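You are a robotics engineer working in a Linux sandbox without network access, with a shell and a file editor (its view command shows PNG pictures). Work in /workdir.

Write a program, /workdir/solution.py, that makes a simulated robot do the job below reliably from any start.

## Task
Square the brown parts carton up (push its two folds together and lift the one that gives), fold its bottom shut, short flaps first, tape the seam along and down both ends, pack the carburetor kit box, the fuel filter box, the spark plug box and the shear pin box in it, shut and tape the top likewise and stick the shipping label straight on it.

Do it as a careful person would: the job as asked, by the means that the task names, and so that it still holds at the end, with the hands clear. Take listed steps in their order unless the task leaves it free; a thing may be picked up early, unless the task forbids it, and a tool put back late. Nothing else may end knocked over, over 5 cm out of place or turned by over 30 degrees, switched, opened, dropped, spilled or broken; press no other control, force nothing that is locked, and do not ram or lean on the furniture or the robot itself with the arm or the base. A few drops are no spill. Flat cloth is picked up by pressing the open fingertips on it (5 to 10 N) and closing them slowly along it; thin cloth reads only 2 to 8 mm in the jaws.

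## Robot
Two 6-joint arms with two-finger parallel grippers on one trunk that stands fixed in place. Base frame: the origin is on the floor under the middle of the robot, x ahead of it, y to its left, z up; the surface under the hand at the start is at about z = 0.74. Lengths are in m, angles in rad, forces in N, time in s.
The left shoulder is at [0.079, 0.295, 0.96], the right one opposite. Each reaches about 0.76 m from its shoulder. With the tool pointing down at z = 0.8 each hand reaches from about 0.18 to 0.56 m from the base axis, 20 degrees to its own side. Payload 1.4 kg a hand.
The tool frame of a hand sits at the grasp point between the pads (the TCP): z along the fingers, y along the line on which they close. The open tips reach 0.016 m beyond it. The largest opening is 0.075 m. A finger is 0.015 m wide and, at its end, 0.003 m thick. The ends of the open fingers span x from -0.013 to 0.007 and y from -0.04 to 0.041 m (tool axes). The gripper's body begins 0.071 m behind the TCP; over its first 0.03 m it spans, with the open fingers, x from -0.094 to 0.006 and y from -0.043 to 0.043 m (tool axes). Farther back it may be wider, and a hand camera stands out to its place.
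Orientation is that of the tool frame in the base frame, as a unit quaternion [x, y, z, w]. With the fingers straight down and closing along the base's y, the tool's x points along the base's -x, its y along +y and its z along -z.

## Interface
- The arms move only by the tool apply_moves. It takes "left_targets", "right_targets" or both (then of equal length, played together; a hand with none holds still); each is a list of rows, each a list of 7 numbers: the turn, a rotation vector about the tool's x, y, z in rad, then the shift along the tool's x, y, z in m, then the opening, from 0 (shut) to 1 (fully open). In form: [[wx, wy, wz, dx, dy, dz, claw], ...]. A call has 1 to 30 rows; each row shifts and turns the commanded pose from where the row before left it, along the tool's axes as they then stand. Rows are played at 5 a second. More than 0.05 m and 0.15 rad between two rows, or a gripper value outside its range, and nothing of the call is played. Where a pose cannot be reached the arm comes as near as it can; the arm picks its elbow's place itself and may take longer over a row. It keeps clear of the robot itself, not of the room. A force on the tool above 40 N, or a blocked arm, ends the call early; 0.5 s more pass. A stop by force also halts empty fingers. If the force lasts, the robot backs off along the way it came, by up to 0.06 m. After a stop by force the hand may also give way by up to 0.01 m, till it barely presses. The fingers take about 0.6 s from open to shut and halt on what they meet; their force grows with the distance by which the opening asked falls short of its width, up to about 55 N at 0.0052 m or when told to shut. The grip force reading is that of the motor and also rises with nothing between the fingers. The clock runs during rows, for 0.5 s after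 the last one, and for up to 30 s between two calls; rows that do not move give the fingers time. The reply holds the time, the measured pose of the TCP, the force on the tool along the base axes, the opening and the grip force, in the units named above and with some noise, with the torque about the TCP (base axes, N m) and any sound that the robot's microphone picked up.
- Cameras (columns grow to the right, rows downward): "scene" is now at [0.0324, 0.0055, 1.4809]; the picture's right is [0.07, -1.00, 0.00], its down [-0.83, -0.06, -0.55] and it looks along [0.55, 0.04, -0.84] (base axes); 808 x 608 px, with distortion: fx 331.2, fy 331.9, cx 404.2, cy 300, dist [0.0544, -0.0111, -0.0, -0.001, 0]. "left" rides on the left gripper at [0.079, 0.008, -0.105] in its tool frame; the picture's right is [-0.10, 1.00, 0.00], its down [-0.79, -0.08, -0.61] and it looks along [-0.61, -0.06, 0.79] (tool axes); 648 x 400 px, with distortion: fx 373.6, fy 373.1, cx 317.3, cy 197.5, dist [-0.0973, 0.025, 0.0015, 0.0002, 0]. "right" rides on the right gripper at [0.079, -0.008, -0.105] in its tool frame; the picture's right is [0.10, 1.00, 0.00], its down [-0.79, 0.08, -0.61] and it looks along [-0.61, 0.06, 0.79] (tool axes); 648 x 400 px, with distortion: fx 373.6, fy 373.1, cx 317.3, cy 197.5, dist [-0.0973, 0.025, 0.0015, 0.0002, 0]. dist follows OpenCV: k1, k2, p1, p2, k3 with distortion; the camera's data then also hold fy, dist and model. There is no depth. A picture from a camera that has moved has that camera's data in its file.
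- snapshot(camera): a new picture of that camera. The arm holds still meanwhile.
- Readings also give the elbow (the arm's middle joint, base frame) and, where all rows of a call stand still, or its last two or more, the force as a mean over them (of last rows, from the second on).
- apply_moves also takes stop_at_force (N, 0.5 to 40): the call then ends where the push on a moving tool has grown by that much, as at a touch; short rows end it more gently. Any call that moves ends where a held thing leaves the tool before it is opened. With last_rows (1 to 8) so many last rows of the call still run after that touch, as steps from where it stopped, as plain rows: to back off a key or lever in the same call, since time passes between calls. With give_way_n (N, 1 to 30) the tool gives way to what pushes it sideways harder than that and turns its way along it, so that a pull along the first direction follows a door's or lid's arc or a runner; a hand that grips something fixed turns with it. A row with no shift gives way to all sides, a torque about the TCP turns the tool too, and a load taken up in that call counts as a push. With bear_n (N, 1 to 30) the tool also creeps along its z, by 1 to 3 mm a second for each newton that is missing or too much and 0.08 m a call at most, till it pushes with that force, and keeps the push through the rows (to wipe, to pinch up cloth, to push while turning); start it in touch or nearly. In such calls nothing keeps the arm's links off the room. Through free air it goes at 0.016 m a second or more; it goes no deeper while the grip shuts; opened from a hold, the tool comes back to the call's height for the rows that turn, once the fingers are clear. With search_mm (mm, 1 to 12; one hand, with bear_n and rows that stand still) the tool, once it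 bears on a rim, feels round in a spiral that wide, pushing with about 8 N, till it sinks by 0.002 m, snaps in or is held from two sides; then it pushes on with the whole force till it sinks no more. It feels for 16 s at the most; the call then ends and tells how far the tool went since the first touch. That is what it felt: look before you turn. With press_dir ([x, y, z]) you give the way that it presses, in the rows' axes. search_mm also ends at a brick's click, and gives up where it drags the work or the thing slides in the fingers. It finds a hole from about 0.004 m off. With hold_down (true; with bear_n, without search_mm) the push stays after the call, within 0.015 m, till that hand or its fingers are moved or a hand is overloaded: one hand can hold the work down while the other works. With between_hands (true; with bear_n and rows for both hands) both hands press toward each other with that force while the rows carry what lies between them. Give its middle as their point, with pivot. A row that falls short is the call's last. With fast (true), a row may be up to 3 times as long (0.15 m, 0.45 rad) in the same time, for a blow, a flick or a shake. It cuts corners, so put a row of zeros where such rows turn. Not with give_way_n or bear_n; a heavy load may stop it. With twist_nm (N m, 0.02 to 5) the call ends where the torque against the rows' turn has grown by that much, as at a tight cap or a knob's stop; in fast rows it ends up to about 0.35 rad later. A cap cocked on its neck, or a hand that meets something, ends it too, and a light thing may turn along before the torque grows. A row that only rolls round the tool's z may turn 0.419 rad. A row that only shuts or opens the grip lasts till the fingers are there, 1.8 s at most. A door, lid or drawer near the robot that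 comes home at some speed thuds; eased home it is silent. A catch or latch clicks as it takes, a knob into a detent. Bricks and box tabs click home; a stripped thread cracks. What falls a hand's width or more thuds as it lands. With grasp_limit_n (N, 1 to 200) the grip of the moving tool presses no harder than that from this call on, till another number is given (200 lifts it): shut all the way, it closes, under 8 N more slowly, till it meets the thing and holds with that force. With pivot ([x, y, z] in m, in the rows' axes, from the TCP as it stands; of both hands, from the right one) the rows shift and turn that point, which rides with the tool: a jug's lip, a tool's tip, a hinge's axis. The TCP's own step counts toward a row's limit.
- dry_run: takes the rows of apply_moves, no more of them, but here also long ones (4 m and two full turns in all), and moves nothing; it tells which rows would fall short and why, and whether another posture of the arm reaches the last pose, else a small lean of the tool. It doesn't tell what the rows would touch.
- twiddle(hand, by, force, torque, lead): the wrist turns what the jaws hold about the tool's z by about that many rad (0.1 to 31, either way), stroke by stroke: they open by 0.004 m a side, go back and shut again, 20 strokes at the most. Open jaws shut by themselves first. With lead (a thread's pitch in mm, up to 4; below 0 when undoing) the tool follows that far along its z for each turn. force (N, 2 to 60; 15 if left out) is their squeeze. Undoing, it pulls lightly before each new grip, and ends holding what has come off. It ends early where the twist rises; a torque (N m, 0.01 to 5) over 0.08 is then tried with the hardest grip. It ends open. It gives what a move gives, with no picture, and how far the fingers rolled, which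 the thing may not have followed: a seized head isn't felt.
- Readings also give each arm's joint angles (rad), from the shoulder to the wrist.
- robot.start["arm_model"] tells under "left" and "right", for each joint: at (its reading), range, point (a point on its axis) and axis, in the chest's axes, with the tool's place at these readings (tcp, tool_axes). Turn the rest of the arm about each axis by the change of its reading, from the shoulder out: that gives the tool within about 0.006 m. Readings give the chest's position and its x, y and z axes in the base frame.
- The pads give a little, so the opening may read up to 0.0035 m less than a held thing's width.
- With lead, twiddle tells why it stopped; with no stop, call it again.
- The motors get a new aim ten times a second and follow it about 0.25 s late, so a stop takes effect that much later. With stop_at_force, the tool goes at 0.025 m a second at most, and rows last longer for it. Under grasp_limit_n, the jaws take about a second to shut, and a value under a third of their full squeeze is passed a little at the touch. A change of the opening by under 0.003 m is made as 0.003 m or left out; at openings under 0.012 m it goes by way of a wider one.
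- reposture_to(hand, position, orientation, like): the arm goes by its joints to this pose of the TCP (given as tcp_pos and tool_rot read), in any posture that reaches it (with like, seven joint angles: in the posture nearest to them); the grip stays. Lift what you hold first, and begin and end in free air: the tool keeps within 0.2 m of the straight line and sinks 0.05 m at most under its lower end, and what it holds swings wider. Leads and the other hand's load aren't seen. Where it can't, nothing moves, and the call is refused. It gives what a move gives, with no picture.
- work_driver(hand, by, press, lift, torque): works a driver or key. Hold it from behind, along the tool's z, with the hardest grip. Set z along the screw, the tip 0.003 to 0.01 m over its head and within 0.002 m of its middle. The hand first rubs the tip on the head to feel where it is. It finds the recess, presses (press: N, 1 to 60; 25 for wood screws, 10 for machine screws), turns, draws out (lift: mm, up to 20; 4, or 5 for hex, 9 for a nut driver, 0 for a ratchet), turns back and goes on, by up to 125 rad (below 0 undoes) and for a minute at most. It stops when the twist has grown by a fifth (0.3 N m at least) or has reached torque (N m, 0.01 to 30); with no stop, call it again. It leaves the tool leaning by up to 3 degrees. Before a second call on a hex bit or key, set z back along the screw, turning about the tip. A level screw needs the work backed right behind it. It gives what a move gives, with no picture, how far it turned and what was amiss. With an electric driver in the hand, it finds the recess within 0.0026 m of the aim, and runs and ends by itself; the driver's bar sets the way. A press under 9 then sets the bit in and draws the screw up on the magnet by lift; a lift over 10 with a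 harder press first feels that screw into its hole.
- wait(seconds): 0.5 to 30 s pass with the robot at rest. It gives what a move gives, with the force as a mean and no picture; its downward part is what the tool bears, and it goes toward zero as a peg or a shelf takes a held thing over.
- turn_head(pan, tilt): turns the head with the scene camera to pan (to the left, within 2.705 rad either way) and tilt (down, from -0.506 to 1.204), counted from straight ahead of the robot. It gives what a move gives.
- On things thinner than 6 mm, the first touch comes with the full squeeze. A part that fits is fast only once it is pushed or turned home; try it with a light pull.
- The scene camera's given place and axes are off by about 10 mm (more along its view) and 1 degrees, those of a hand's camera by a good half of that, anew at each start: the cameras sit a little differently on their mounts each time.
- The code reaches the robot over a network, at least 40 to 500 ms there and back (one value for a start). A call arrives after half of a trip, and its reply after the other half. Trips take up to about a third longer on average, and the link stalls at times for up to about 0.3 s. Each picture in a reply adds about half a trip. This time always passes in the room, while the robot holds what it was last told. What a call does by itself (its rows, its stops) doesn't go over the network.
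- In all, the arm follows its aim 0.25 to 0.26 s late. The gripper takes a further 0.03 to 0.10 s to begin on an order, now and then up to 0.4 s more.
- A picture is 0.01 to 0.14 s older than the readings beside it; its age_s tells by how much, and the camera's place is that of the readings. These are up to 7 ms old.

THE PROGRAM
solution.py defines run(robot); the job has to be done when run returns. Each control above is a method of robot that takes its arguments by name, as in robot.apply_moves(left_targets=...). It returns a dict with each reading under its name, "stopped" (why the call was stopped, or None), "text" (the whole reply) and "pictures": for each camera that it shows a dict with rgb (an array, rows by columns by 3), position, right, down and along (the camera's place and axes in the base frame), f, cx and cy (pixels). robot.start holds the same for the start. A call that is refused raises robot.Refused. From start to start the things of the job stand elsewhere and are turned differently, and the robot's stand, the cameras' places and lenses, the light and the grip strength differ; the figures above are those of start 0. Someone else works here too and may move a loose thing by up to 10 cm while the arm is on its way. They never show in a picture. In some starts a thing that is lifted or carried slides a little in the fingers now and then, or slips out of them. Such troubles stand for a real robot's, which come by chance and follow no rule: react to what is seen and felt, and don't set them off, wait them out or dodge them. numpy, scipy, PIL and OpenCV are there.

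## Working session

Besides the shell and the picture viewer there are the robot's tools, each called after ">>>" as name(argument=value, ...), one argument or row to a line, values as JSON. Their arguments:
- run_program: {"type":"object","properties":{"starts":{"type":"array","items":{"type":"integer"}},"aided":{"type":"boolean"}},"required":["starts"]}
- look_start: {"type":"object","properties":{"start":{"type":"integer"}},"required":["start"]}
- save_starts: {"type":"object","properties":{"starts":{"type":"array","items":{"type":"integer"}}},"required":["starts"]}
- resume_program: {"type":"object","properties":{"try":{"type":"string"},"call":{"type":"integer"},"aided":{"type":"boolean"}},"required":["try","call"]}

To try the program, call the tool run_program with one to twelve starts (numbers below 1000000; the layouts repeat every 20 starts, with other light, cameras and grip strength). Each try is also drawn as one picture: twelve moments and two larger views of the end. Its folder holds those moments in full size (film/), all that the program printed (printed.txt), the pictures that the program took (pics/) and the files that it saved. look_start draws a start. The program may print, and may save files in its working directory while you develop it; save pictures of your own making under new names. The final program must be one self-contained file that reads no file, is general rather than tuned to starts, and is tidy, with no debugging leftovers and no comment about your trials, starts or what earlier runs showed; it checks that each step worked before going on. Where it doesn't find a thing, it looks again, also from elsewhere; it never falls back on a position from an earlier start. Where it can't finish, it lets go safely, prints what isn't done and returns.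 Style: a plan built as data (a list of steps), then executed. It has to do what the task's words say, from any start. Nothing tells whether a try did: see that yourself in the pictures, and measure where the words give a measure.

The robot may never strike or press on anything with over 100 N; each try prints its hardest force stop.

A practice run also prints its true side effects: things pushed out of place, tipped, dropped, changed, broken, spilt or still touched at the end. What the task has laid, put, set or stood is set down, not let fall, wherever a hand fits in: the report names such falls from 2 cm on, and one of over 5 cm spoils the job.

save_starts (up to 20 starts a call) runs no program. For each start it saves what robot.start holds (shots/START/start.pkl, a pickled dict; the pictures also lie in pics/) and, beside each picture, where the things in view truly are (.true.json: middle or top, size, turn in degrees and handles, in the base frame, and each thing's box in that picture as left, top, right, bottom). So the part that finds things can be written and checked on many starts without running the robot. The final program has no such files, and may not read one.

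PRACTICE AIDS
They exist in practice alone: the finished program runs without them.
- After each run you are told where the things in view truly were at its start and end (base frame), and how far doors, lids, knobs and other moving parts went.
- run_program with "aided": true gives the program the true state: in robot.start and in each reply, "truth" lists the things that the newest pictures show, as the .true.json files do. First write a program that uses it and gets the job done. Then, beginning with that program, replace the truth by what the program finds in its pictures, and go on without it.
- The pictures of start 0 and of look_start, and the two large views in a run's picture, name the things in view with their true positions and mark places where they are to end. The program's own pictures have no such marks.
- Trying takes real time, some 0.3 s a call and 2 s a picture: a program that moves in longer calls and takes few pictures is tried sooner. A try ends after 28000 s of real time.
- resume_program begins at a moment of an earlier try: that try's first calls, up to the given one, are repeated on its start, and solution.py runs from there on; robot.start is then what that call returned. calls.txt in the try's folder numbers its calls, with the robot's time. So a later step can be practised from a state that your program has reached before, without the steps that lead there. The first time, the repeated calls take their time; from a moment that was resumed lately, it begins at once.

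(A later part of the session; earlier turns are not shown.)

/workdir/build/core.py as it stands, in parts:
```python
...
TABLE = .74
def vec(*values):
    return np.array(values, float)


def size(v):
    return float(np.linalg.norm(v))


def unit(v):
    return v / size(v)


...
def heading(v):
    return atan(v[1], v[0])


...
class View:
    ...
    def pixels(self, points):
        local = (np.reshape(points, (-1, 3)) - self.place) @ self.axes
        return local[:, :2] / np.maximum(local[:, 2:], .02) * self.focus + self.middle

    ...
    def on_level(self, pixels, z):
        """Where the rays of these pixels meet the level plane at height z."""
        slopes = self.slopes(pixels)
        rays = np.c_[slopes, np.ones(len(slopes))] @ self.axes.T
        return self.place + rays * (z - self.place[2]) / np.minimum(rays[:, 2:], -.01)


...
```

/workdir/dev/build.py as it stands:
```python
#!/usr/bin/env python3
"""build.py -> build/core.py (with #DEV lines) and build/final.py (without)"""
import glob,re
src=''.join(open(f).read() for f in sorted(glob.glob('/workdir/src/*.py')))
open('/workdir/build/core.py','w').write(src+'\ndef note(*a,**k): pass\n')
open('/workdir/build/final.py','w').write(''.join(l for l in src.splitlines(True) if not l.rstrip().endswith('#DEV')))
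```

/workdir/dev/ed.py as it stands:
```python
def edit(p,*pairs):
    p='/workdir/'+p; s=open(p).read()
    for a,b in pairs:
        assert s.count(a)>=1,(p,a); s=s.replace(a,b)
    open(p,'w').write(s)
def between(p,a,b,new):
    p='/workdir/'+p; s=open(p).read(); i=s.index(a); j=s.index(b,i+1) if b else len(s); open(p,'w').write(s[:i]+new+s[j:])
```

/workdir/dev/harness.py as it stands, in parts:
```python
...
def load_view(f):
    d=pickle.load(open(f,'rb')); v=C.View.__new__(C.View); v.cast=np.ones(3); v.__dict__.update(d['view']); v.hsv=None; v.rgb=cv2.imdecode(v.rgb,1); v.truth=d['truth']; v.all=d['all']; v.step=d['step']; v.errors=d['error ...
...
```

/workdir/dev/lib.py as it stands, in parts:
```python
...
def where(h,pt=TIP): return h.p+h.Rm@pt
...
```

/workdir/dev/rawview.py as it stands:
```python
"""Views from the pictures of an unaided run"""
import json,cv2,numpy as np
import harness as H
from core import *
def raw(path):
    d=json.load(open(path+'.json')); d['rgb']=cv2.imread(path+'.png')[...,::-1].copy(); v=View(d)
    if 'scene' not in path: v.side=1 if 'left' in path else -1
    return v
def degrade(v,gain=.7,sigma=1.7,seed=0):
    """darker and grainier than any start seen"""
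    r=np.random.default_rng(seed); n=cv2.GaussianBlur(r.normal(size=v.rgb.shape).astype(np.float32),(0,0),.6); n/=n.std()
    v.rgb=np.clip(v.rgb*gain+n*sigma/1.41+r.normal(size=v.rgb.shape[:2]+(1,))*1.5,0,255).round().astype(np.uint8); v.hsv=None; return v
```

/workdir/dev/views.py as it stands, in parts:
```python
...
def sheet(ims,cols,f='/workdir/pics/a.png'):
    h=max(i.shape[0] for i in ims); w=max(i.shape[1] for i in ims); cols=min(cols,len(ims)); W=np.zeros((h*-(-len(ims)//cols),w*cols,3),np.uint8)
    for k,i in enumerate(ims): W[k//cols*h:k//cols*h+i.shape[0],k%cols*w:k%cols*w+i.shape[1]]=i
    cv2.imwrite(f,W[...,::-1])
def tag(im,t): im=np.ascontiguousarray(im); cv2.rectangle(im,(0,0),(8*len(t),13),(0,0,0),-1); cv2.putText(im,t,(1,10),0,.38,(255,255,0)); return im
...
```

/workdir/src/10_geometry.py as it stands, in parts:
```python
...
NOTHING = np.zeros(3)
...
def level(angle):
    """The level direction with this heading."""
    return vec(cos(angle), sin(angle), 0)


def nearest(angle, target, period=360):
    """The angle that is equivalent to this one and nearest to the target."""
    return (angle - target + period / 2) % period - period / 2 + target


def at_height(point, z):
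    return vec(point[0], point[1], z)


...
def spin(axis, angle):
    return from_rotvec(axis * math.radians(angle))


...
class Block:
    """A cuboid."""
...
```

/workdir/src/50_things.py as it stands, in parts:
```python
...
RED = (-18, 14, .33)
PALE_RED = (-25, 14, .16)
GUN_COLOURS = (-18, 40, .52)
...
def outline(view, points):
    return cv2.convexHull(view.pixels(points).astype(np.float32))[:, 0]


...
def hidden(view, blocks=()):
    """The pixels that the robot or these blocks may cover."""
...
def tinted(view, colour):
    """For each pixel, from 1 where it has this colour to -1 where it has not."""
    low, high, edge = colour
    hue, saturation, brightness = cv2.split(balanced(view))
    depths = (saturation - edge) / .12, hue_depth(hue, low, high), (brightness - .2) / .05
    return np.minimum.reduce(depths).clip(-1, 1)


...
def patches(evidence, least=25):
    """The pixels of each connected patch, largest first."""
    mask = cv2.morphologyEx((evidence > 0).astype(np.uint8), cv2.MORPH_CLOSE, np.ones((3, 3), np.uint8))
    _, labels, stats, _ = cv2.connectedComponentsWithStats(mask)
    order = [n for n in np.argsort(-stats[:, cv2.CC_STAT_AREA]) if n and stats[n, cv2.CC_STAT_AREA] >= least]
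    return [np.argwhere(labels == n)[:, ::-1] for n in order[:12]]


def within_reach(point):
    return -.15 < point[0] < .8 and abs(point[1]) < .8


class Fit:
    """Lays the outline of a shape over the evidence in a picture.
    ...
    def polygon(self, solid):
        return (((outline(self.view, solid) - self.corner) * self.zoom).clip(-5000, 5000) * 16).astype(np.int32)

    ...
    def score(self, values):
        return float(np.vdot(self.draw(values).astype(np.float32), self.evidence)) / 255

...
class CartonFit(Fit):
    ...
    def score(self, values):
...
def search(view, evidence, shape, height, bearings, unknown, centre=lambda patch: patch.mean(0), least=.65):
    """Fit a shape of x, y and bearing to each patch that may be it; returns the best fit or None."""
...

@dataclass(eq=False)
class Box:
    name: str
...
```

```bash
cd /workdir; cat src/10_geometry.py | sed -n 1,200p; cat src/20_arm.py
```

```text
"""Square a flat carton, shut and tape its bottom, pack four boxes, shut and tape its top, label it.

The job is the list PLAN at the end of this file. Lengths are in m, forces in N and angles in
degrees, except for joint angles, which are in rad. All places are in the robot's base frame.
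"""
import math
import re
from collections import Counter
from dataclasses import astuple, dataclass, field, replace
from functools import partial
from itertools import product

import cv2
import numpy as np
from scipy.linalg import block_diag
from scipy.ndimage import binary_dilation, binary_erosion, binary_fill_holes, binary_opening
from scipy.optimize import minimize
from scipy.spatial.transform import Rotation


class Trouble(Exception):
    """A step did not go as it should."""


# ---------------------------------------------------------------------------------------------
# Geometry
# ---------------------------------------------------------------------------------------------

X, Y, Z = np.eye(3)
NOTHING = np.zeros(3)
TABLE = .74


def vec(*values):
    return np.array(values, float)


def size(v):
    return float(np.linalg.norm(v))


def unit(v):
    return v / size(v)


def sin(angle):
    return math.sin(math.radians(angle))


def cos(angle):
    return math.cos(math.radians(angle))


def atan(y, x):
    return math.degrees(math.atan2(y, x))


def heading(v):
    return atan(v[1], v[0])


def level(angle):
    """The level direction with this heading."""
    return vec(cos(angle), sin(angle), 0)


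def nearest(angle, target, period=360):
    """The angle that is equivalent to this one and nearest to the target."""
    return (angle - target + period / 2) % period - period / 2 + target


def at_height(point, z):
    return vec(point[0], point[1], z)


def from_rotvec(w):
    return cv2.Rodrigues(np.asarray(w, float))[0]


def to_rotvec(matrix):
    return Rotation.from_matrix(matrix).as_rotvec()


def spin(axis, angle):
    return from_rotvec(axis * math.radians(angle))


def blend(first, second, share):
    """The orientation part way from the first to the second."""
    return first @ from_rotvec(to_rotvec(first.T @ second) * share)


def frame(z, x):
    """Axes with this z, and with x as near to the given one as it can be."""
    z = unit(z)
    x = unit(x - z * (x @ z))
    return np.c_[x, np.cross(z, x), z]


def tool(bearing, tilt, roll=0):
    """A hand that leans from straight down toward a bearing; at roll 0 its camera is behind."""
    return spin(Z, bearing) @ spin(Y, -tilt) @ frame(-Z, -X) @ spin(Z, roll)


def tool_along(value, table):
    """The hand for a value between those of a table {value: (bearing, tilt, roll)}."""
    return tool(*[np.interp(value, list(table), column) for column in zip(*table.values())])


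@dataclass
class Block:
    """A cuboid."""
    middle: np.ndarray
    axes: np.ndarray
    half: np.ndarray

    def corners(self):
        signs = np.array([(i, j, k) for i in (-1, 1) for j in (-1, 1) for k in (-1, 1)])
        return self.middle + (signs * self.half) @ self.axes.T

    def grown(self, margin):
        return replace(self, half=self.half + margin)

    def gap(self, balls):
        """The least distance to balls, which are rows of x, y, z and radius."""
        beyond = np.abs((balls[:, :3] - self.middle) @ self.axes) - self.half
        outside = np.linalg.norm(np.maximum(beyond, 0), axis=1)
        return float((outside + np.minimum(beyond.max(1), 0) - balls[:, 3]).min())

    def inset(self, points):
        """How far points lie within the outline of an upright block, as seen from above."""
        return float((self.half - np.abs((points - self.middle) @ self.axes))[..., :2].min())

    def floor_gap(self, other):
        """The distance between the outlines of two upright blocks, as seen from above."""
        a, b = self.corners(), other.corners()
        sides = np.c_[self.axes[:, :2], other.axes[:, :2]]
        a, b = a @ sides, b @ sides
        return float(np.maximum(a.min(0) - b.max(0), b.min(0) - a.max(0)).max())


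def upright(place, bearing, length, width, height, foot=TABLE):
    return Block(at_height(place, foot + height / 2), spin(Z, bearing), vec(length, width, height) / 2)


def ball_row(start, end, radius, count):
    return np.c_[np.linspace(start, end, count), np.full(count, radius)]


def ball_gap(a, b):
    return float((np.linalg.norm(a[:, None, :3] - b[None, :, :3], axis=2) - a[:, None, 3] - b[:, 3]).min())


# ---------------------------------------------------------------------------------------------
# The arms
# ---------------------------------------------------------------------------------------------

LOW = vec(-2.583, -1.536, .3, -1.536, .035, -2.059)
HIGH = vec(3.019, 2.059, 3.054, 1.536, 3.107, 2.059)
SPARE = vec(.1, .1, .25, .1, .1, .1)    # of the joints' ranges, on the way through free air
STIFFNESS = vec(80, 80, 80, 10, 10, 10)      # N m / rad, of the motors
FLEX = vec(.001, .0012, .0003, .013, .009, .013)   # rad / N m, behind the motors
MOST_YIELD = .088       # a hand that stays much farther behind its command counts as blocked
FLANGE = np.array([[0., 0, 1], [0, 1, 0], [-1, 0, 0]])
WIDEST = .075
TIP = vec(0, 0, .016)
FINGER_BALLS = 14
BASE_PLATE = Block(vec(0, 0, .835), np.eye(3), vec(.16, .44, .015))


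def chain(side, q):
    """The TCP, the tool's axes, and a point on and the axis of each joint (side 1 is left)."""
    axes = (-side * Z, Y, Y, Y, side * Z, -side * X)
    zeros = (0, 0, math.pi / 2, 0, math.pi / 2, 0)
    links = ((.02, 0, 0), (0, 0, .264), (.245, 0, .06), (.074, 0, 0), (0, 0, 0), (.1663, 0, -.044))
    point, turn, points, hinges = vec(.06, side * .3, .96), np.eye(3), [], []
    for angle, axis, zero, link in zip(q, axes, zeros, links):
        points.append(point)
        hinges.append(turn @ axis)
        turn = turn @ from_rotvec(axis * (angle - zero))
        point = point + turn @ link
    return point, turn @ FLANGE, np.array(points), np.array(hinges)


def solve_joints(side, point, turn):
    """The joints for a pose, regardless of their ranges. Beyond its reach the arm is stretched."""
    wrist = point - turn @ vec(.044, 0, .1663) - vec(.06, side * .3, .96)
    swing = math.atan2(wrist[1], wrist[0])
    hand = from_rotvec(-swing * Z) @ turn @ FLANGE.T
    sway, pitch = math.asin(np.clip(hand[1, 0], -1, 1)), math.atan2(-hand[2, 0], hand[0, 0])
    rest = from_rotvec(-sway * Z) @ from_rotvec(-pitch * Y) @ hand
    out = math.hypot(wrist[0], wrist[1]) - .02 - .074 * math.cos(pitch)
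    up = wrist[2] + .074 * math.sin(pitch)
    upper, fore = .264, math.hypot(.245, .06)
    span = (out ** 2 + up ** 2 - upper ** 2 - fore ** 2) / (2 * upper * fore)
    bend = math.acos(np.clip(span, -1, 1))
    shoulder = math.atan2(out, up) - math.atan2(fore * math.sin(bend), upper + fore * math.cos(bend))
    elbow = bend + math.atan2(.06, .245)
    nod = nearest(pitch - shoulder - elbow + math.pi / 2, 0, 2 * math.pi)
    return vec(-side * swing, shoulder, elbow - max(0, span - 1), nod, math.pi / 2 + side * sway,
               -side * math.atan2(rest[2, 1], rest[1, 1]))


def leeway(q):
    """How far the joints are from the ends of their ranges."""
    return float(min((q - LOW).min(), (HIGH - q).min()))


def weight_torque(side, q):
    """What the arm's own weight exerts on each joint."""
    point, turn, joints, hinges = chain(side, q)
    masses = ((1., (joints[1] + joints[2]) / 2), (.9, (joints[2] + joints[3]) / 2),
              (.4, (joints[3] + joints[4]) / 2), (.35, joints[4]), (.55, point - turn @ vec(.04, 0, .09)))
    torque = np.zeros(6)
    for n, (mass, middle) in enumerate(masses, 2):
        torque[:n] += (np.cross(middle - joints[:n], -9.81 * mass * Z) * hinges[:n]).sum(1)
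    return torque


def hand_balls(opening):
    """Balls that fill a hand, in the tool frame; those of the fingers come first."""
    finger = ((0, .003, .009, .007), (-.008, .005, -.006, .011), (-.004, .007, -.026, .011),
              (-.026, .008, -.026, .014), (-.008, .011, -.05, .015), (-.04, .011, -.048, .016),
              (-.076, .012, -.055, .017))
    balls = [(x, s * (opening / 2 + y), z, r) for x, y, z, r in finger for s in (-1, 1)]
    balls += [(x, y, -.086, .024) for x in (-.072, -.016) for y in (-.022, .022)]
    balls += [(-.044, 0, -.115, .032), (-.044, 0, -.155, .032), (.02, 0, -.108, .011),
              (.055, 0, -.12, .011), (.088, 0, -.12, .019)]
    return np.array(balls)


def arm_balls(side, q, opening, load=None):
    """Balls that fill an arm and its load. The last seven are the upper arm."""
    point, turn, joints, hinges = chain(side, q)
    hand = np.r_[hand_balls(opening), load.balls] if load else hand_balls(opening)
    motor = side * hinges[4]
    crook = joints[2] - np.cross(hinges[2], unit(joints[3] - joints[2])) * .055
    return np.r_[np.c_[point + hand[:, :3] @ turn.T, hand[:, 3]],
                 ball_row(joints[4], joints[4] + motor * .055, .032, 3),
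                 ball_row(joints[3], joints[4] + motor * .04, .032, 3),
                 ball_row(joints[3], crook, .036, 8), ball_row(joints[2], joints[1], .042, 7)]


def body_gap(balls):
    """How much nearer an arm may come to the robot's base plate, the arms' feet and the head's mast."""
    lower = balls[:-7]
    feet = np.c_[lower[:, 0] - .06, np.abs(lower[:, 1]) - .3, np.maximum(lower[:, 2] - .96, 0)]
    return min(BASE_PLATE.gap(lower) - .011, (np.linalg.norm(feet, axis=1) - lower[:, 3]).min() - .068,
               (np.hypot(balls[:, 0] + .04, balls[:, 1]) - balls[:, 3]).min() - .036)


@dataclass
class Load:
    """What a hand holds, in the tool frame: balls that fill it, its weight and where that acts."""
    balls: np.ndarray
    weight: float = 0.
    balance: np.ndarray = field(default_factory=TIP.copy)


@dataclass
class Goal:
    """The tool's point `at` is to rest at `place` and exert `push` there, bearing its load or not."""
    place: np.ndarray
    turn: np.ndarray
    grip: float = None
    push: np.ndarray = field(default_factory=NOTHING.copy)
    at: np.ndarray = field(default_factory=TIP.copy)
    bearing_load: bool = True

    def joints(self, side):
        return solve_joints(side, self.place - self.turn @ self.at, self.turn)

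    def shifted(self, step, **changes):
        return replace(self, place=self.place + step, **changes)


class Arm:
    """One arm: its readings, its commanded pose, and how both differ from where it truly is."""

    def __init__(self, name, side):
        self.name, self.side = name, side
        self.offset, self.flex = np.zeros(6), FLEX.copy()
        self.reading = self.opening = self.aim = None
        self.grip = 1.
        self.aim_known = True
        self.load = None
        self.put_back = None   # a function that sets down what the hand holds

    def read(self, reply):
        self.reading = np.delete(reply[self.name + '_joint angles'], 2)
        self.opening = reply[self.name + '_opening']

    def relax(self, reply):
        """Take the measured pose as the commanded one, as the robot does at a stop."""
        self.aim = (np.array(reply[self.name + '_tcp_pos']),
                    Rotation.from_quat(reply[self.name + '_tool_rot']).as_matrix())

    def aim_joints(self):
        return solve_joints(self.side, *self.aim)

    def torque(self):
        return STIFFNESS * (self.aim_joints() - self.reading)

    def joints(self):
        return self.reading + self.offset + self.flex * (weight_torque(self.side, self.reading) - self.torque())

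    def turn(self):
        return chain(self.side, self.joints())[1]

    def point(self, at=TIP):
        point, turn = chain(self.side, self.joints())[:2]
        return point + turn @ at

    def here(self, at=TIP, **changes):
        return Goal(self.point(at), self.turn(), at=at, **changes)

    def balls(self, q=None):
        return arm_balls(self.side, self.joints() if q is None else q, self.opening, self.load)

    def comfort(self, goal, blocks=()):
        """The least of the joints' leeway at a goal and ten times the arm's clearance there."""
        q, opening = goal.joints(self.side), WIDEST * (self.grip if goal.grip is None else goal.grip)
        balls, asked = arm_balls(self.side, q, opening), self.asked(q, goal)
        above = (balls[FINGER_BALLS:, 2] - balls[FINGER_BALLS:, 3]).min() - TABLE
        beside = body_gap(arm_balls(self.side, asked, opening)) + .012
        return min(leeway(q), leeway(asked) + .1, 10 * min(above, beside, *(block.gap(balls) for block in blocks)))

    def ease(self, goal, wanted=.2):
        """The goal, with the hand leaned outward as far as it takes to give the joints some leeway."""
        if leeway(goal.joints(self.side)) >= wanted:
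            return goal
        outward = tool(heading(goal.place - vec(.06, self.side * .3, 0)), 70)[:, 2]
        axis = unit(np.cross(goal.turn[:, 2], outward))
        leaned = [replace(goal, turn=spin(axis, angle) @ goal.turn) for angle in range(0, 42, 2)]
        return max(leaned, key=lambda each: min(wanted, leeway(each.joints(self.side))))

    def asked(self, q, goal=None):
        """The joints to ask for, so that the soft arm rests at q with its load and exerts a goal's force."""
        point, turn, joints, hinges = chain(self.side, q)
        torque = np.cross(hinges, goal.place - joints) @ goal.push if goal else np.zeros(6)
        if self.load and (not goal or goal.bearing_load):
            torque += np.cross(hinges, point + turn @ self.load.balance - joints) @ Z * self.load.weight
        if torque.any():
            torque = torque / max(1, size(chain(self.side, q + torque / STIFFNESS)[0] - point) / MOST_YIELD)
        return q - self.offset - self.flex * (weight_torque(self.side, q) - torque) + torque / STIFFNESS

    def command(self, goal):
        """The joints to ask for a goal, within what the robot allows."""
        q = self.ease(goal, .04).joints(self.side)
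        if leeway(q) < -.15:
            raise Trouble(f'the {self.name} hand cannot reach there')
        q = self.asked(q, goal)
        if goal.push.any() and size(goal.place - self.point(goal.at)) < .025:
            lead = size(chain(self.side, q)[0] - chain(self.side, self.reading)[0])
            q = self.reading + (q - self.reading) / max(1, lead / (MOST_YIELD + .004))
        return np.clip(q, LOW + .005, HIGH - .005)
```

```bash
cd /workdir; for r in 096_start10 097_start15 111_start26 082_start16; do n=$(grep -n "held thing left" runs/$r/log.txt | head -1 | cut -d: -f1); echo $r; sed -n "$n,\$p" runs/$r/log.txt | grep "look scene" | cut -d' ' -f1 | head -12| tr '\n' ' '; grep "TROUBLE\|END" runs/$r/log.txt | cut -c1-110; done; ls runs/096_start10/v*scene.pkl | tail -3; cat dev/views.py | head -30
```

```text
096_start10
#353 #360 #361 #363 #365 #368 #372 #375 #381 #382 #384 #386 TROUBLE 11 Trouble('a move ended early (stopped in row 29 (right hand): the held thing left the tool; the comm
TROUBLE 9 Trouble('the tape gun is not to be seen')
TROUBLE 9 Trouble('the tape gun is not to be seen')
TROUBLE 9 Trouble('the tape gun is not to be seen')
TROUBLE 9 Trouble('the tape gun is not to be seen')
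END FAIL 9 t 750 real 1016
097_start15
#352 #360 #362 #364 #367 #371 #374 #380 #382 #384 #387 #391 TROUBLE 10 Trouble('the tape does not run in one piece down the near end')
TROUBLE 10 Trouble('a move ended early (stopped in row 1 (right hand): the held thing left the tool; the comma
TROUBLE 8 Trouble('the tape gun is not to be seen')
TROUBLE 8 Trouble('the tape gun is not to be seen')
TROUBLE 8 Trouble('the tape gun is not to be seen')
TROUBLE 8 Trouble('the tape gun is not to be seen')
END FAIL 8 t 681 real 758
111_start26
#363 #371 #372 #373 #379 #380 #381 #387 #388 #389 #395 #396 TROUBLE 10 Trouble('a move ended early (stopped in row 1 (right hand): the held thing left the tool; the comma
TROUBLE 8 Trouble('the right hand cannot reach there')
TROUBLE 8 Trouble('the right hand cannot reach there')
TROUBLE 8 Trouble('the right hand cannot reach there')
TROUBLE 8 Trouble('the right hand cannot reach there')
END FAIL 8 t 658 real 737
082_start16
#503 #510 #511 #513 #522 #533 #544 TROUBLE 1 Trouble('the fuel filter box is not where it was')
TROUBLE 7 Trouble('a long flap is not creased')
TROUBLE 7 Trouble('a long flap is not creased')
TROUBLE 7 Trouble('a long flap is not creased')
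TROUBLE 10 Trouble('the tape does not take on the far end')
TROUBLE 10 Trouble('the tape does not take on the far end')
TROUBLE 10 Trouble('a move ended early (stopped in row 5 (right hand): the held thing left the tool; the comma
TROUBLE 10 Trouble('a move ended early (stopped in row 1 (left hand): the held thing left the tool; the comman
END FAIL 10 t 1010 real 1147
runs/096_start10/v435_scene.pkl
runs/096_start10/v438_scene.pkl
runs/096_start10/v443_scene.pkl
#!/usr/bin/env python3
"""views.py cols scale crop|- files(v*.pkl)... -> pics/a.png"""
import sys,os; sys.path[:0]=['/workdir/dev']
import harness as H, cv2, numpy as np
def sheet(ims,cols,f='/workdir/pics/a.png'):
    h=max(i.shape[0] for i in ims); w=max(i.shape[1] for i in ims); cols=min(cols,len(ims)); W=np.zeros((h*-(-len(ims)//cols),w*cols,3),np.uint8)
    for k,i in enumerate(ims): W[k//cols*h:k//cols*h+i.shape[0],k%cols*w:k%cols*w+i.shape[1]]=i
    cv2.imwrite(f,W[...,::-1])
def tag(im,t): im=np.ascontiguousarray(im); cv2.rectangle(im,(0,0),(8*len(t),13),(0,0,0),-1); cv2.putText(im,t,(1,10),0,.38,(255,255,0)); return im
if __name__=='__main__':
    cols,sc,crop=int(sys.argv[1]),float(sys.argv[2]),sys.argv[3]; ims=[]
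    for f in sys.argv[4:]:
        v=H.load_view(f); im=v.rgb
        if v.side==0 and crop!='-': x0,y0,x1,y1=map(int,crop.split(',')); im=im[y0:y1,x0:x1]; k=sc
        elif crop!='-': x0,y0,x1,y1=map(int,crop.split(',')); k=sc*(x1-x0)/im.shape[1]
        else: k=sc
        ims.append(tag(cv2.resize(im,None,fx=k,fy=k,interpolation=cv2.INTER_AREA if k<1 else cv2.INTER_CUBIC),f.split('/')[-2].replace('start','s')+' '+os.path.basename(f)[1:-4]))
    sheet(ims,cols)
```

```bash
cd /workdir; python3 dev/views.py 2 1.5 300,150,808,450 runs/096_start10/v353_scene.pkl runs/096_start10/v381_scene.pkl runs/097_start15/v360_scene.pkl runs/111_start26/v371_scene.pkl
```

```text
(no output)
```

View /workdir/pics/a.png

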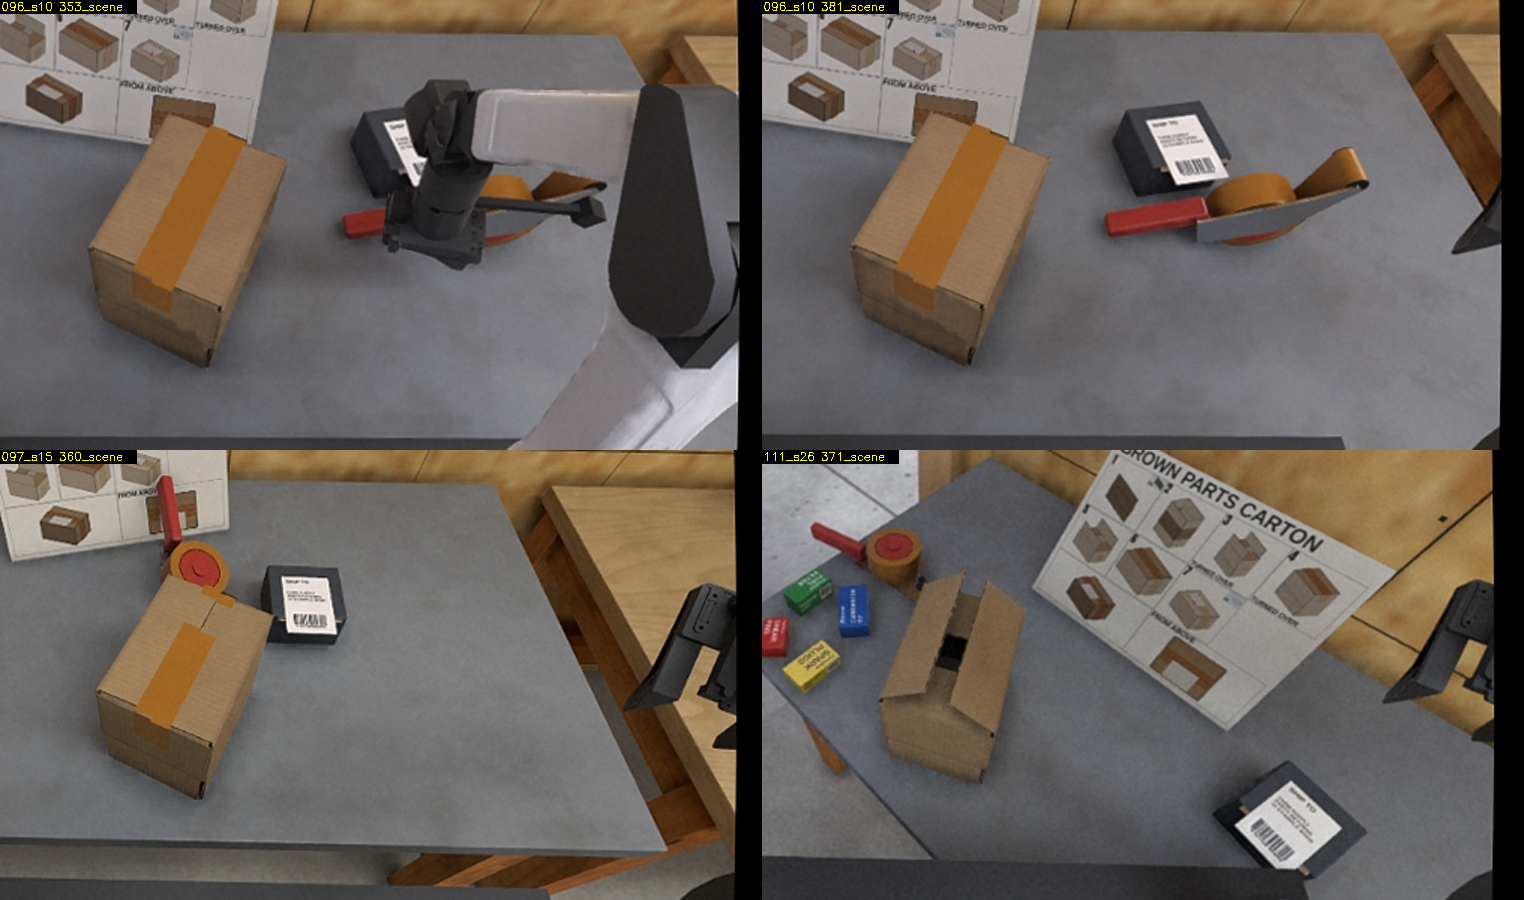

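```bash
cd /workdir; cat dev/py; cat > /tmp/a.py <<'E'
from rawview import *
v=raw('runs/119_start149/pics/797_scene')
def P(x,y,z): return v.on_level(vec(500+x/4,150+y/4),z)[0]
zt=TABLE+.055
butt=P(311,568,TABLE+.041); hend=P(428,418,TABLE+.041)
ax=unit(hend-butt); print('handle',size(hend-butt),heading(ax))
o=butt+ax*.06; ay=-np.cross(Z,ax)
for p in [(407,405),(503,453),(601,325),(565,228),(545,188),(520,182),(505,235),(440,335)]:
    q=P(*p,zt)-o; print(p,round(q@ax,3),round(q@ay,3))
print(o)
E
dev/py /tmp/a.py; grep -n "gun\|Gun" src/6[0248]*.py src/7*.py | grep -v "^src/66" | cut -c1-170
```

```text
#!/bin/bash
# py [file] : python with dev on the path (stdin if no file)
PYTHONPATH=/workdir/dev:/workdir/build:$PYTHONPATH exec python3 "${@:--}"
handle 0.13269487135722433 -41.43688103731827
(407, 405) 0.059 -0.012
(503, 453) 0.063 0.042
(601, 325) 0.185 0.043
(565, 228) 0.245 -0.004
(545, 188) 0.269 -0.027
(520, 182) 0.263 -0.041
(505, 235) 0.216 -0.028
(440, 335) 0.118 -0.021
[ 0.544 -0.401  0.781]
src/60_job.py:21:        self.gun, self.label, self.boxes = Gun(), Label(), boxes()
src/60_job.py:22:        self.gun_home = self.gun_sighted = None     # the gun's own place, as the hand and as the head saw it
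src/60_job.py:23:        self.gun_spot = self.label_grip = self.leaflet = self.table = self.view = None
src/60_job.py:26:        self.flaps_begun = False    # after a failed attempt, the short flaps are creased one by one
src/60_job.py:31:        things = [self.carton or self.flat, self.gun, *(box for box in self.boxes if not box.packed)]
src/60_job.py:60:                fit = thing.find(view, [self.gun.block()] if thing in self.boxes and self.gun.place is not None else [])
src/60_job.py:94:        fit = carton.find(self.view, blocks if self.body.right.load else [self.gun.block(), *blocks], self.clutter)
src/60_job.py:102:    """The carton's poses, moved sideways till it is well on the table and the gun and hand clear the label's feeder."""
src/60_job.py:109:    def gun_room(place, bearing):
src/60_job.py:117:    return {'working': shifted('working', gun_room, 80), 'turning': shifted('turning', partial(hand_room, .8, -17)),
src/60_job.py:142:    job.find(job.gun, job.flat, job.label, *job.boxes)
src/64_flaps.py:97:    seen.find(job.body.look(), [job.gun.block()], job.clutter)
src/64_flaps.py:116:    one_by_one, job.flaps_begun = job.flaps_begun, True
src/64_flaps.py:138:    job.flaps_begun = False
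src/70_pack.py:248:    box.packed = inside.sum() > 100 and not replace(box).find(view, [job.gun.block(), carton.block()])
```

```bash
cd /workdir; grep -h "find tape gun (" runs/11[0-8]_*/log.txt | awk '{print $(NF-1)}' | sort -n | uniq -c | tr '\n' ';' | tr -s ' '; echo; dev/py <<'E'
from ed import *
edit('src/10_geometry.py',('from functools import partial','from functools import cache, partial'))
between('src/50_things.py','@dataclass(eq=False)\nclass Gun:','@dataclass(eq=False)\nclass Label:','''class FallenGunFit(Fit):
    """The solids are a handle, a reel and a side plate. The plate hides the others if it is nearer."""

    def draw(self, values):
        *solids, plate = self.shape(values)
        mask = super().draw(values)
        shows_plate = np.cross(plate[1] - plate[0], plate[2] - plate[0]) @ (self.view.place - plate[0]) > 0
        for solid, shade in [(plate, 0), *((solid, 255) for solid in solids[:1 if shows_plate else 2])]:
            cv2.fillConvexPoly(mask, self.polygon(solid), shade, cv2.LINE_AA, 4)
        return mask


@dataclass(eq=False)
class Gun:
    """The tape gun. Its own axes: x from the handle's middle to the roller, z up as it should lie.

    After a fall it may be heeled about its handle: onto an edge, or onto its other side.
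    """
    place: np.ndarray = None
    bearing: float = 0.
    heel: float = 0.
    name = 'tape gun'
    ROLL = vec(.1244, .024, 0)
    ROLLER = vec(.231, -.032, 0)
    BALANCE, WEIGHT = vec(.11, .01, 0), 4.5
    HANDLE = Block(NOTHING, np.eye(3), vec(.06, .011, .015)).corners()
    REEL = ROLL + [level(angle) * .054 + Z * z for angle in range(0, 360, 20) for z in (-.025, .025)]
    HUB = ROLL + [level(angle) * .038 + Z * .026 for angle in range(0, 360, 20)]
    LOOSE_TAPE = np.array([(x, y, z) for x, y in ((.15, .05), (.243, -.032), (.231, -.044)) for z in (-.024, .024)])
    PLATE = np.array([(x, y, -.029) for x, y in ((.055, -.012), (.055, .038), (.168, .039), (.243, -.025), (.237, -.04))])

    @classmethod
    @cache
    def resting(cls, heel):
        """Its axes at bearing 0 and the height of its handle, as it rests on the table at this heel."""
        corners = np.r_[cls.HANDLE, cls.REEL, cls.LOOSE_TAPE, cls.PLATE]
        axes = max((spin(Y, -pitch) @ spin(X, heel) for pitch in range(25)),
                   key=lambda axes: ((corners - cls.BALANCE) @ axes[2]).min())
        return axes, TABLE - (corners @ axes[2]).min()

    @property
    def axes(self):
        return spin(Z, self.bearing) @ self.resting(self.heel)[0]

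    def point(self, own):
        return at_height(self.place, self.resting(self.heel)[1]) + own @ self.axes.T

    @property
    def middle(self):
        return self.point(self.ROLL)

    def block(self):
        return Block(self.point(vec(.093, .017, .001)), self.axes, vec(.307, .125, .06) / 2)

    def posed(self, values):
        """The gun with this x and y of its roll and this bearing."""
        turned = replace(self, place=NOTHING, bearing=nearest(values[2], -50))
        return replace(turned, place=at_height(values - turned.middle, TABLE))

    @staticmethod
    def evidence(view):
        return tinted(view, GUN_COLOURS)

    def shape(self, values, solids=(HANDLE, REEL)):
        return [*map(self.posed(values).point, solids)]

    def adopt(self, fit):
        vars(self).update(vars(self.posed(fit.values)))
        return fit

    def fit_fallen(self, view, blocks):
        """Fit it at its heel to each red patch that may be its handle."""
        evidence, unknown = self.evidence(view), hidden(view, blocks)
        shape = partial(self.shape, solids=(self.HANDLE, self.REEL, self.PLATE))
        for patch in patches(np.where(unknown, 0, tinted(view, RED)), 150):
            place = view.on_level(patch.mean(0), self.resting(self.heel)[1])[0]
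            if within_reach(place):
                starts = [(*Gun(place, bearing, self.heel).middle[:2], bearing) for bearing in range(0, 360, 6)]
                yield FallenGunFit(view, evidence, shape, starts, (.008, .008, 4), unknown)

    def find(self, view, blocks=()):
        fit = search(view, self.evidence(view), Gun().shape, self.resting(0)[1], range(0, 360, 4), hidden(view, blocks),
                     thickest, .7)
        fits = [(fit, 0)] if fit else []
        if not fit or fit.quality < .85:
            fits += [(fit, heel) for heel in (-90, 90, 180) for fit in Gun(heel=heel).fit_fallen(view, blocks)]
        fits = [(fit, heel) for fit, heel in fits if fit.seen > .6 and fit.quality > .7]
        if not fits:
            return None
        fit, self.heel = max(fits, key=lambda pair: pair[0].quality)
        return self.adopt(fit)

    def refine(self, view):
        """Fit it again from close by, where glare spares only the red of its handle and hub."""
        starts = [vec(*self.middle[:2] + shift, self.bearing) for shift in product((0, -.02, .02), repeat=2)]
        shape = partial(self.shape, solids=(self.HANDLE,) if self.heel else (self.HANDLE, self.HUB))
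        return self.adopt(Fit(view, tinted(view, PALE_RED), shape, starts, (.008, .008, 4), hidden(view)))


''')
E
grep -n "Gun.HEIGHT\|gun.HEIGHT" src/*.py; sed -n '/^def between/,/^$/p' dev/ed.py; grep -n "class Label:" -B4 src/50_things.py; python3 dev/build.py
cat > dev/fallen.py <<'E'
"""fallen.py files... : all gun fits drawn -> pics/a.png"""
import sys,time
from rawview import *
from views import sheet,tag
ims=[]
for f in sys.argv[1:]:
    v=H.load_view(f) if f.endswith('pkl') else raw(f); t=time.time()
    g=Gun(); fit=g.find(v); out=f'{f[5:]} {time.time()-t:.1f}s '+(f'heel {g.heel} q{fit.quality:.2f} {g.place[:2].round(3)} {g.bearing:.0f}' if fit else 'none')
    n=search(v,g.evidence(v),Gun().shape,.769,range(0,360,4),hidden(v),thickest,0)
    allq={h:max(Gun(heel=h).fit_fallen(v,()),key=lambda f:f.quality,default=None) for h in (-90,90,180)}; allq[0]=n
    print(out,{h:f and f'{f.cover:.2f}-{f.spill:.2f} s{f.score(f.values)/f.zoom**2:.0f}' for h,f in allq.items()})
    h=g.heel if fit else max(allq,key=lambda h:allq[h].quality if allq[h] else 0); f=allq[h]; g=Gun(heel=h).posed(f.values)
    im=cv2.resize(v.rgb,None,fx=3,fy=3,interpolation=cv2.INTER_CUBIC)
    for s in (g.HANDLE,g.REEL,g.PLATE): cv2.polylines(im,[(outline(v,g.point(s))*3+1).astype(np.int32)],True,(0,255,0))
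    u,w=(v.pixels(g.block().middle[None])[0]*3).astype(int).clip(220,None); ims.append(tag(im[w-200:w+200,u-220:u+220],f'heel {h}'))
sheet(ims,3)
E
dev/py dev/fallen.py runs/119_start149/pics/797_scene runs/119_start149/pics/799_scene runs/096_start10/v381_scene.pkl runs/096_start10/v382_scene.pkl runs/111_start26/v371_scene.pkl runs/119_start149/pics/610_scene
```

```text
 4 76; 1 77; 1 78; 4 79; 13 80; 65 81; 49 82; 61 83; 25 84; 34 85; 35 86; 49 87; 37 88; 7 89; 1 90;
def between(p,a,b,new):
    p='/workdir/'+p; s=open(p).read(); i=s.index(a); j=s.index(b,i+1) if b else len(s); open(p,'w').write(s[:i]+new+s[j:])
341-        return self.adopt(Fit(view, tinted(view, PALE_RED), shape, starts, (.008, .008, 4), hidden(view)))
342-
343-
344-@dataclass(eq=False)
345:class Label:
119_start149/pics/797_scene 0.5s heel 180 q0.74 [ 0.558 -0.412] -42 {-90: '0.50-0.08 s360', 90: '0.51-0.08 s479', 180: '0.81-0.06 s1112', 0: '0.68-0.18 s1727'}
119_start149/pics/799_scene 0.3s heel 180 q0.77 [ 0.552 -0.409] -41 {-90: '0.46-0.06 s240', 90: '0.47-0.06 s374', 180: '0.80-0.03 s978', 0: '0.68-0.19 s1805'}
096_start10/v381_scene.pkl 0.4s heel -90 q0.78 [ 0.465 -0.333] -89 {-90: '0.80-0.03 s1746', 90: '0.60-0.07 s697', 180: '0.68-0.08 s767', 0: '0.58-0.11 s529'}
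096_start10/v382_scene.pkl 0.4s heel -90 q0.78 [ 0.465 -0.333] -89 {-90: '0.80-0.03 s1744', 90: '0.60-0.06 s705', 180: '0.68-0.09 s765', 0: '0.58-0.10 s530'}
111_start26/v371_scene.pkl 0.6s heel 0 q0.85 [0.799 0.173] -124 {-90: '0.75-0.07 s607', 90: '0.84-0.04 s1051', 180: '0.75-0.20 s609', 0: '0.85-0.00 s1115'}
119_start149/pics/610_scene 0.6s heel 0 q0.85 [ 0.431 -0.41 ] -92 {-90: '0.83-0.05 s2890', 90: '0.87-0.11 s3089', 180: '0.85-0.33 s1700', 0: '0.93-0.09 s3501'}
```

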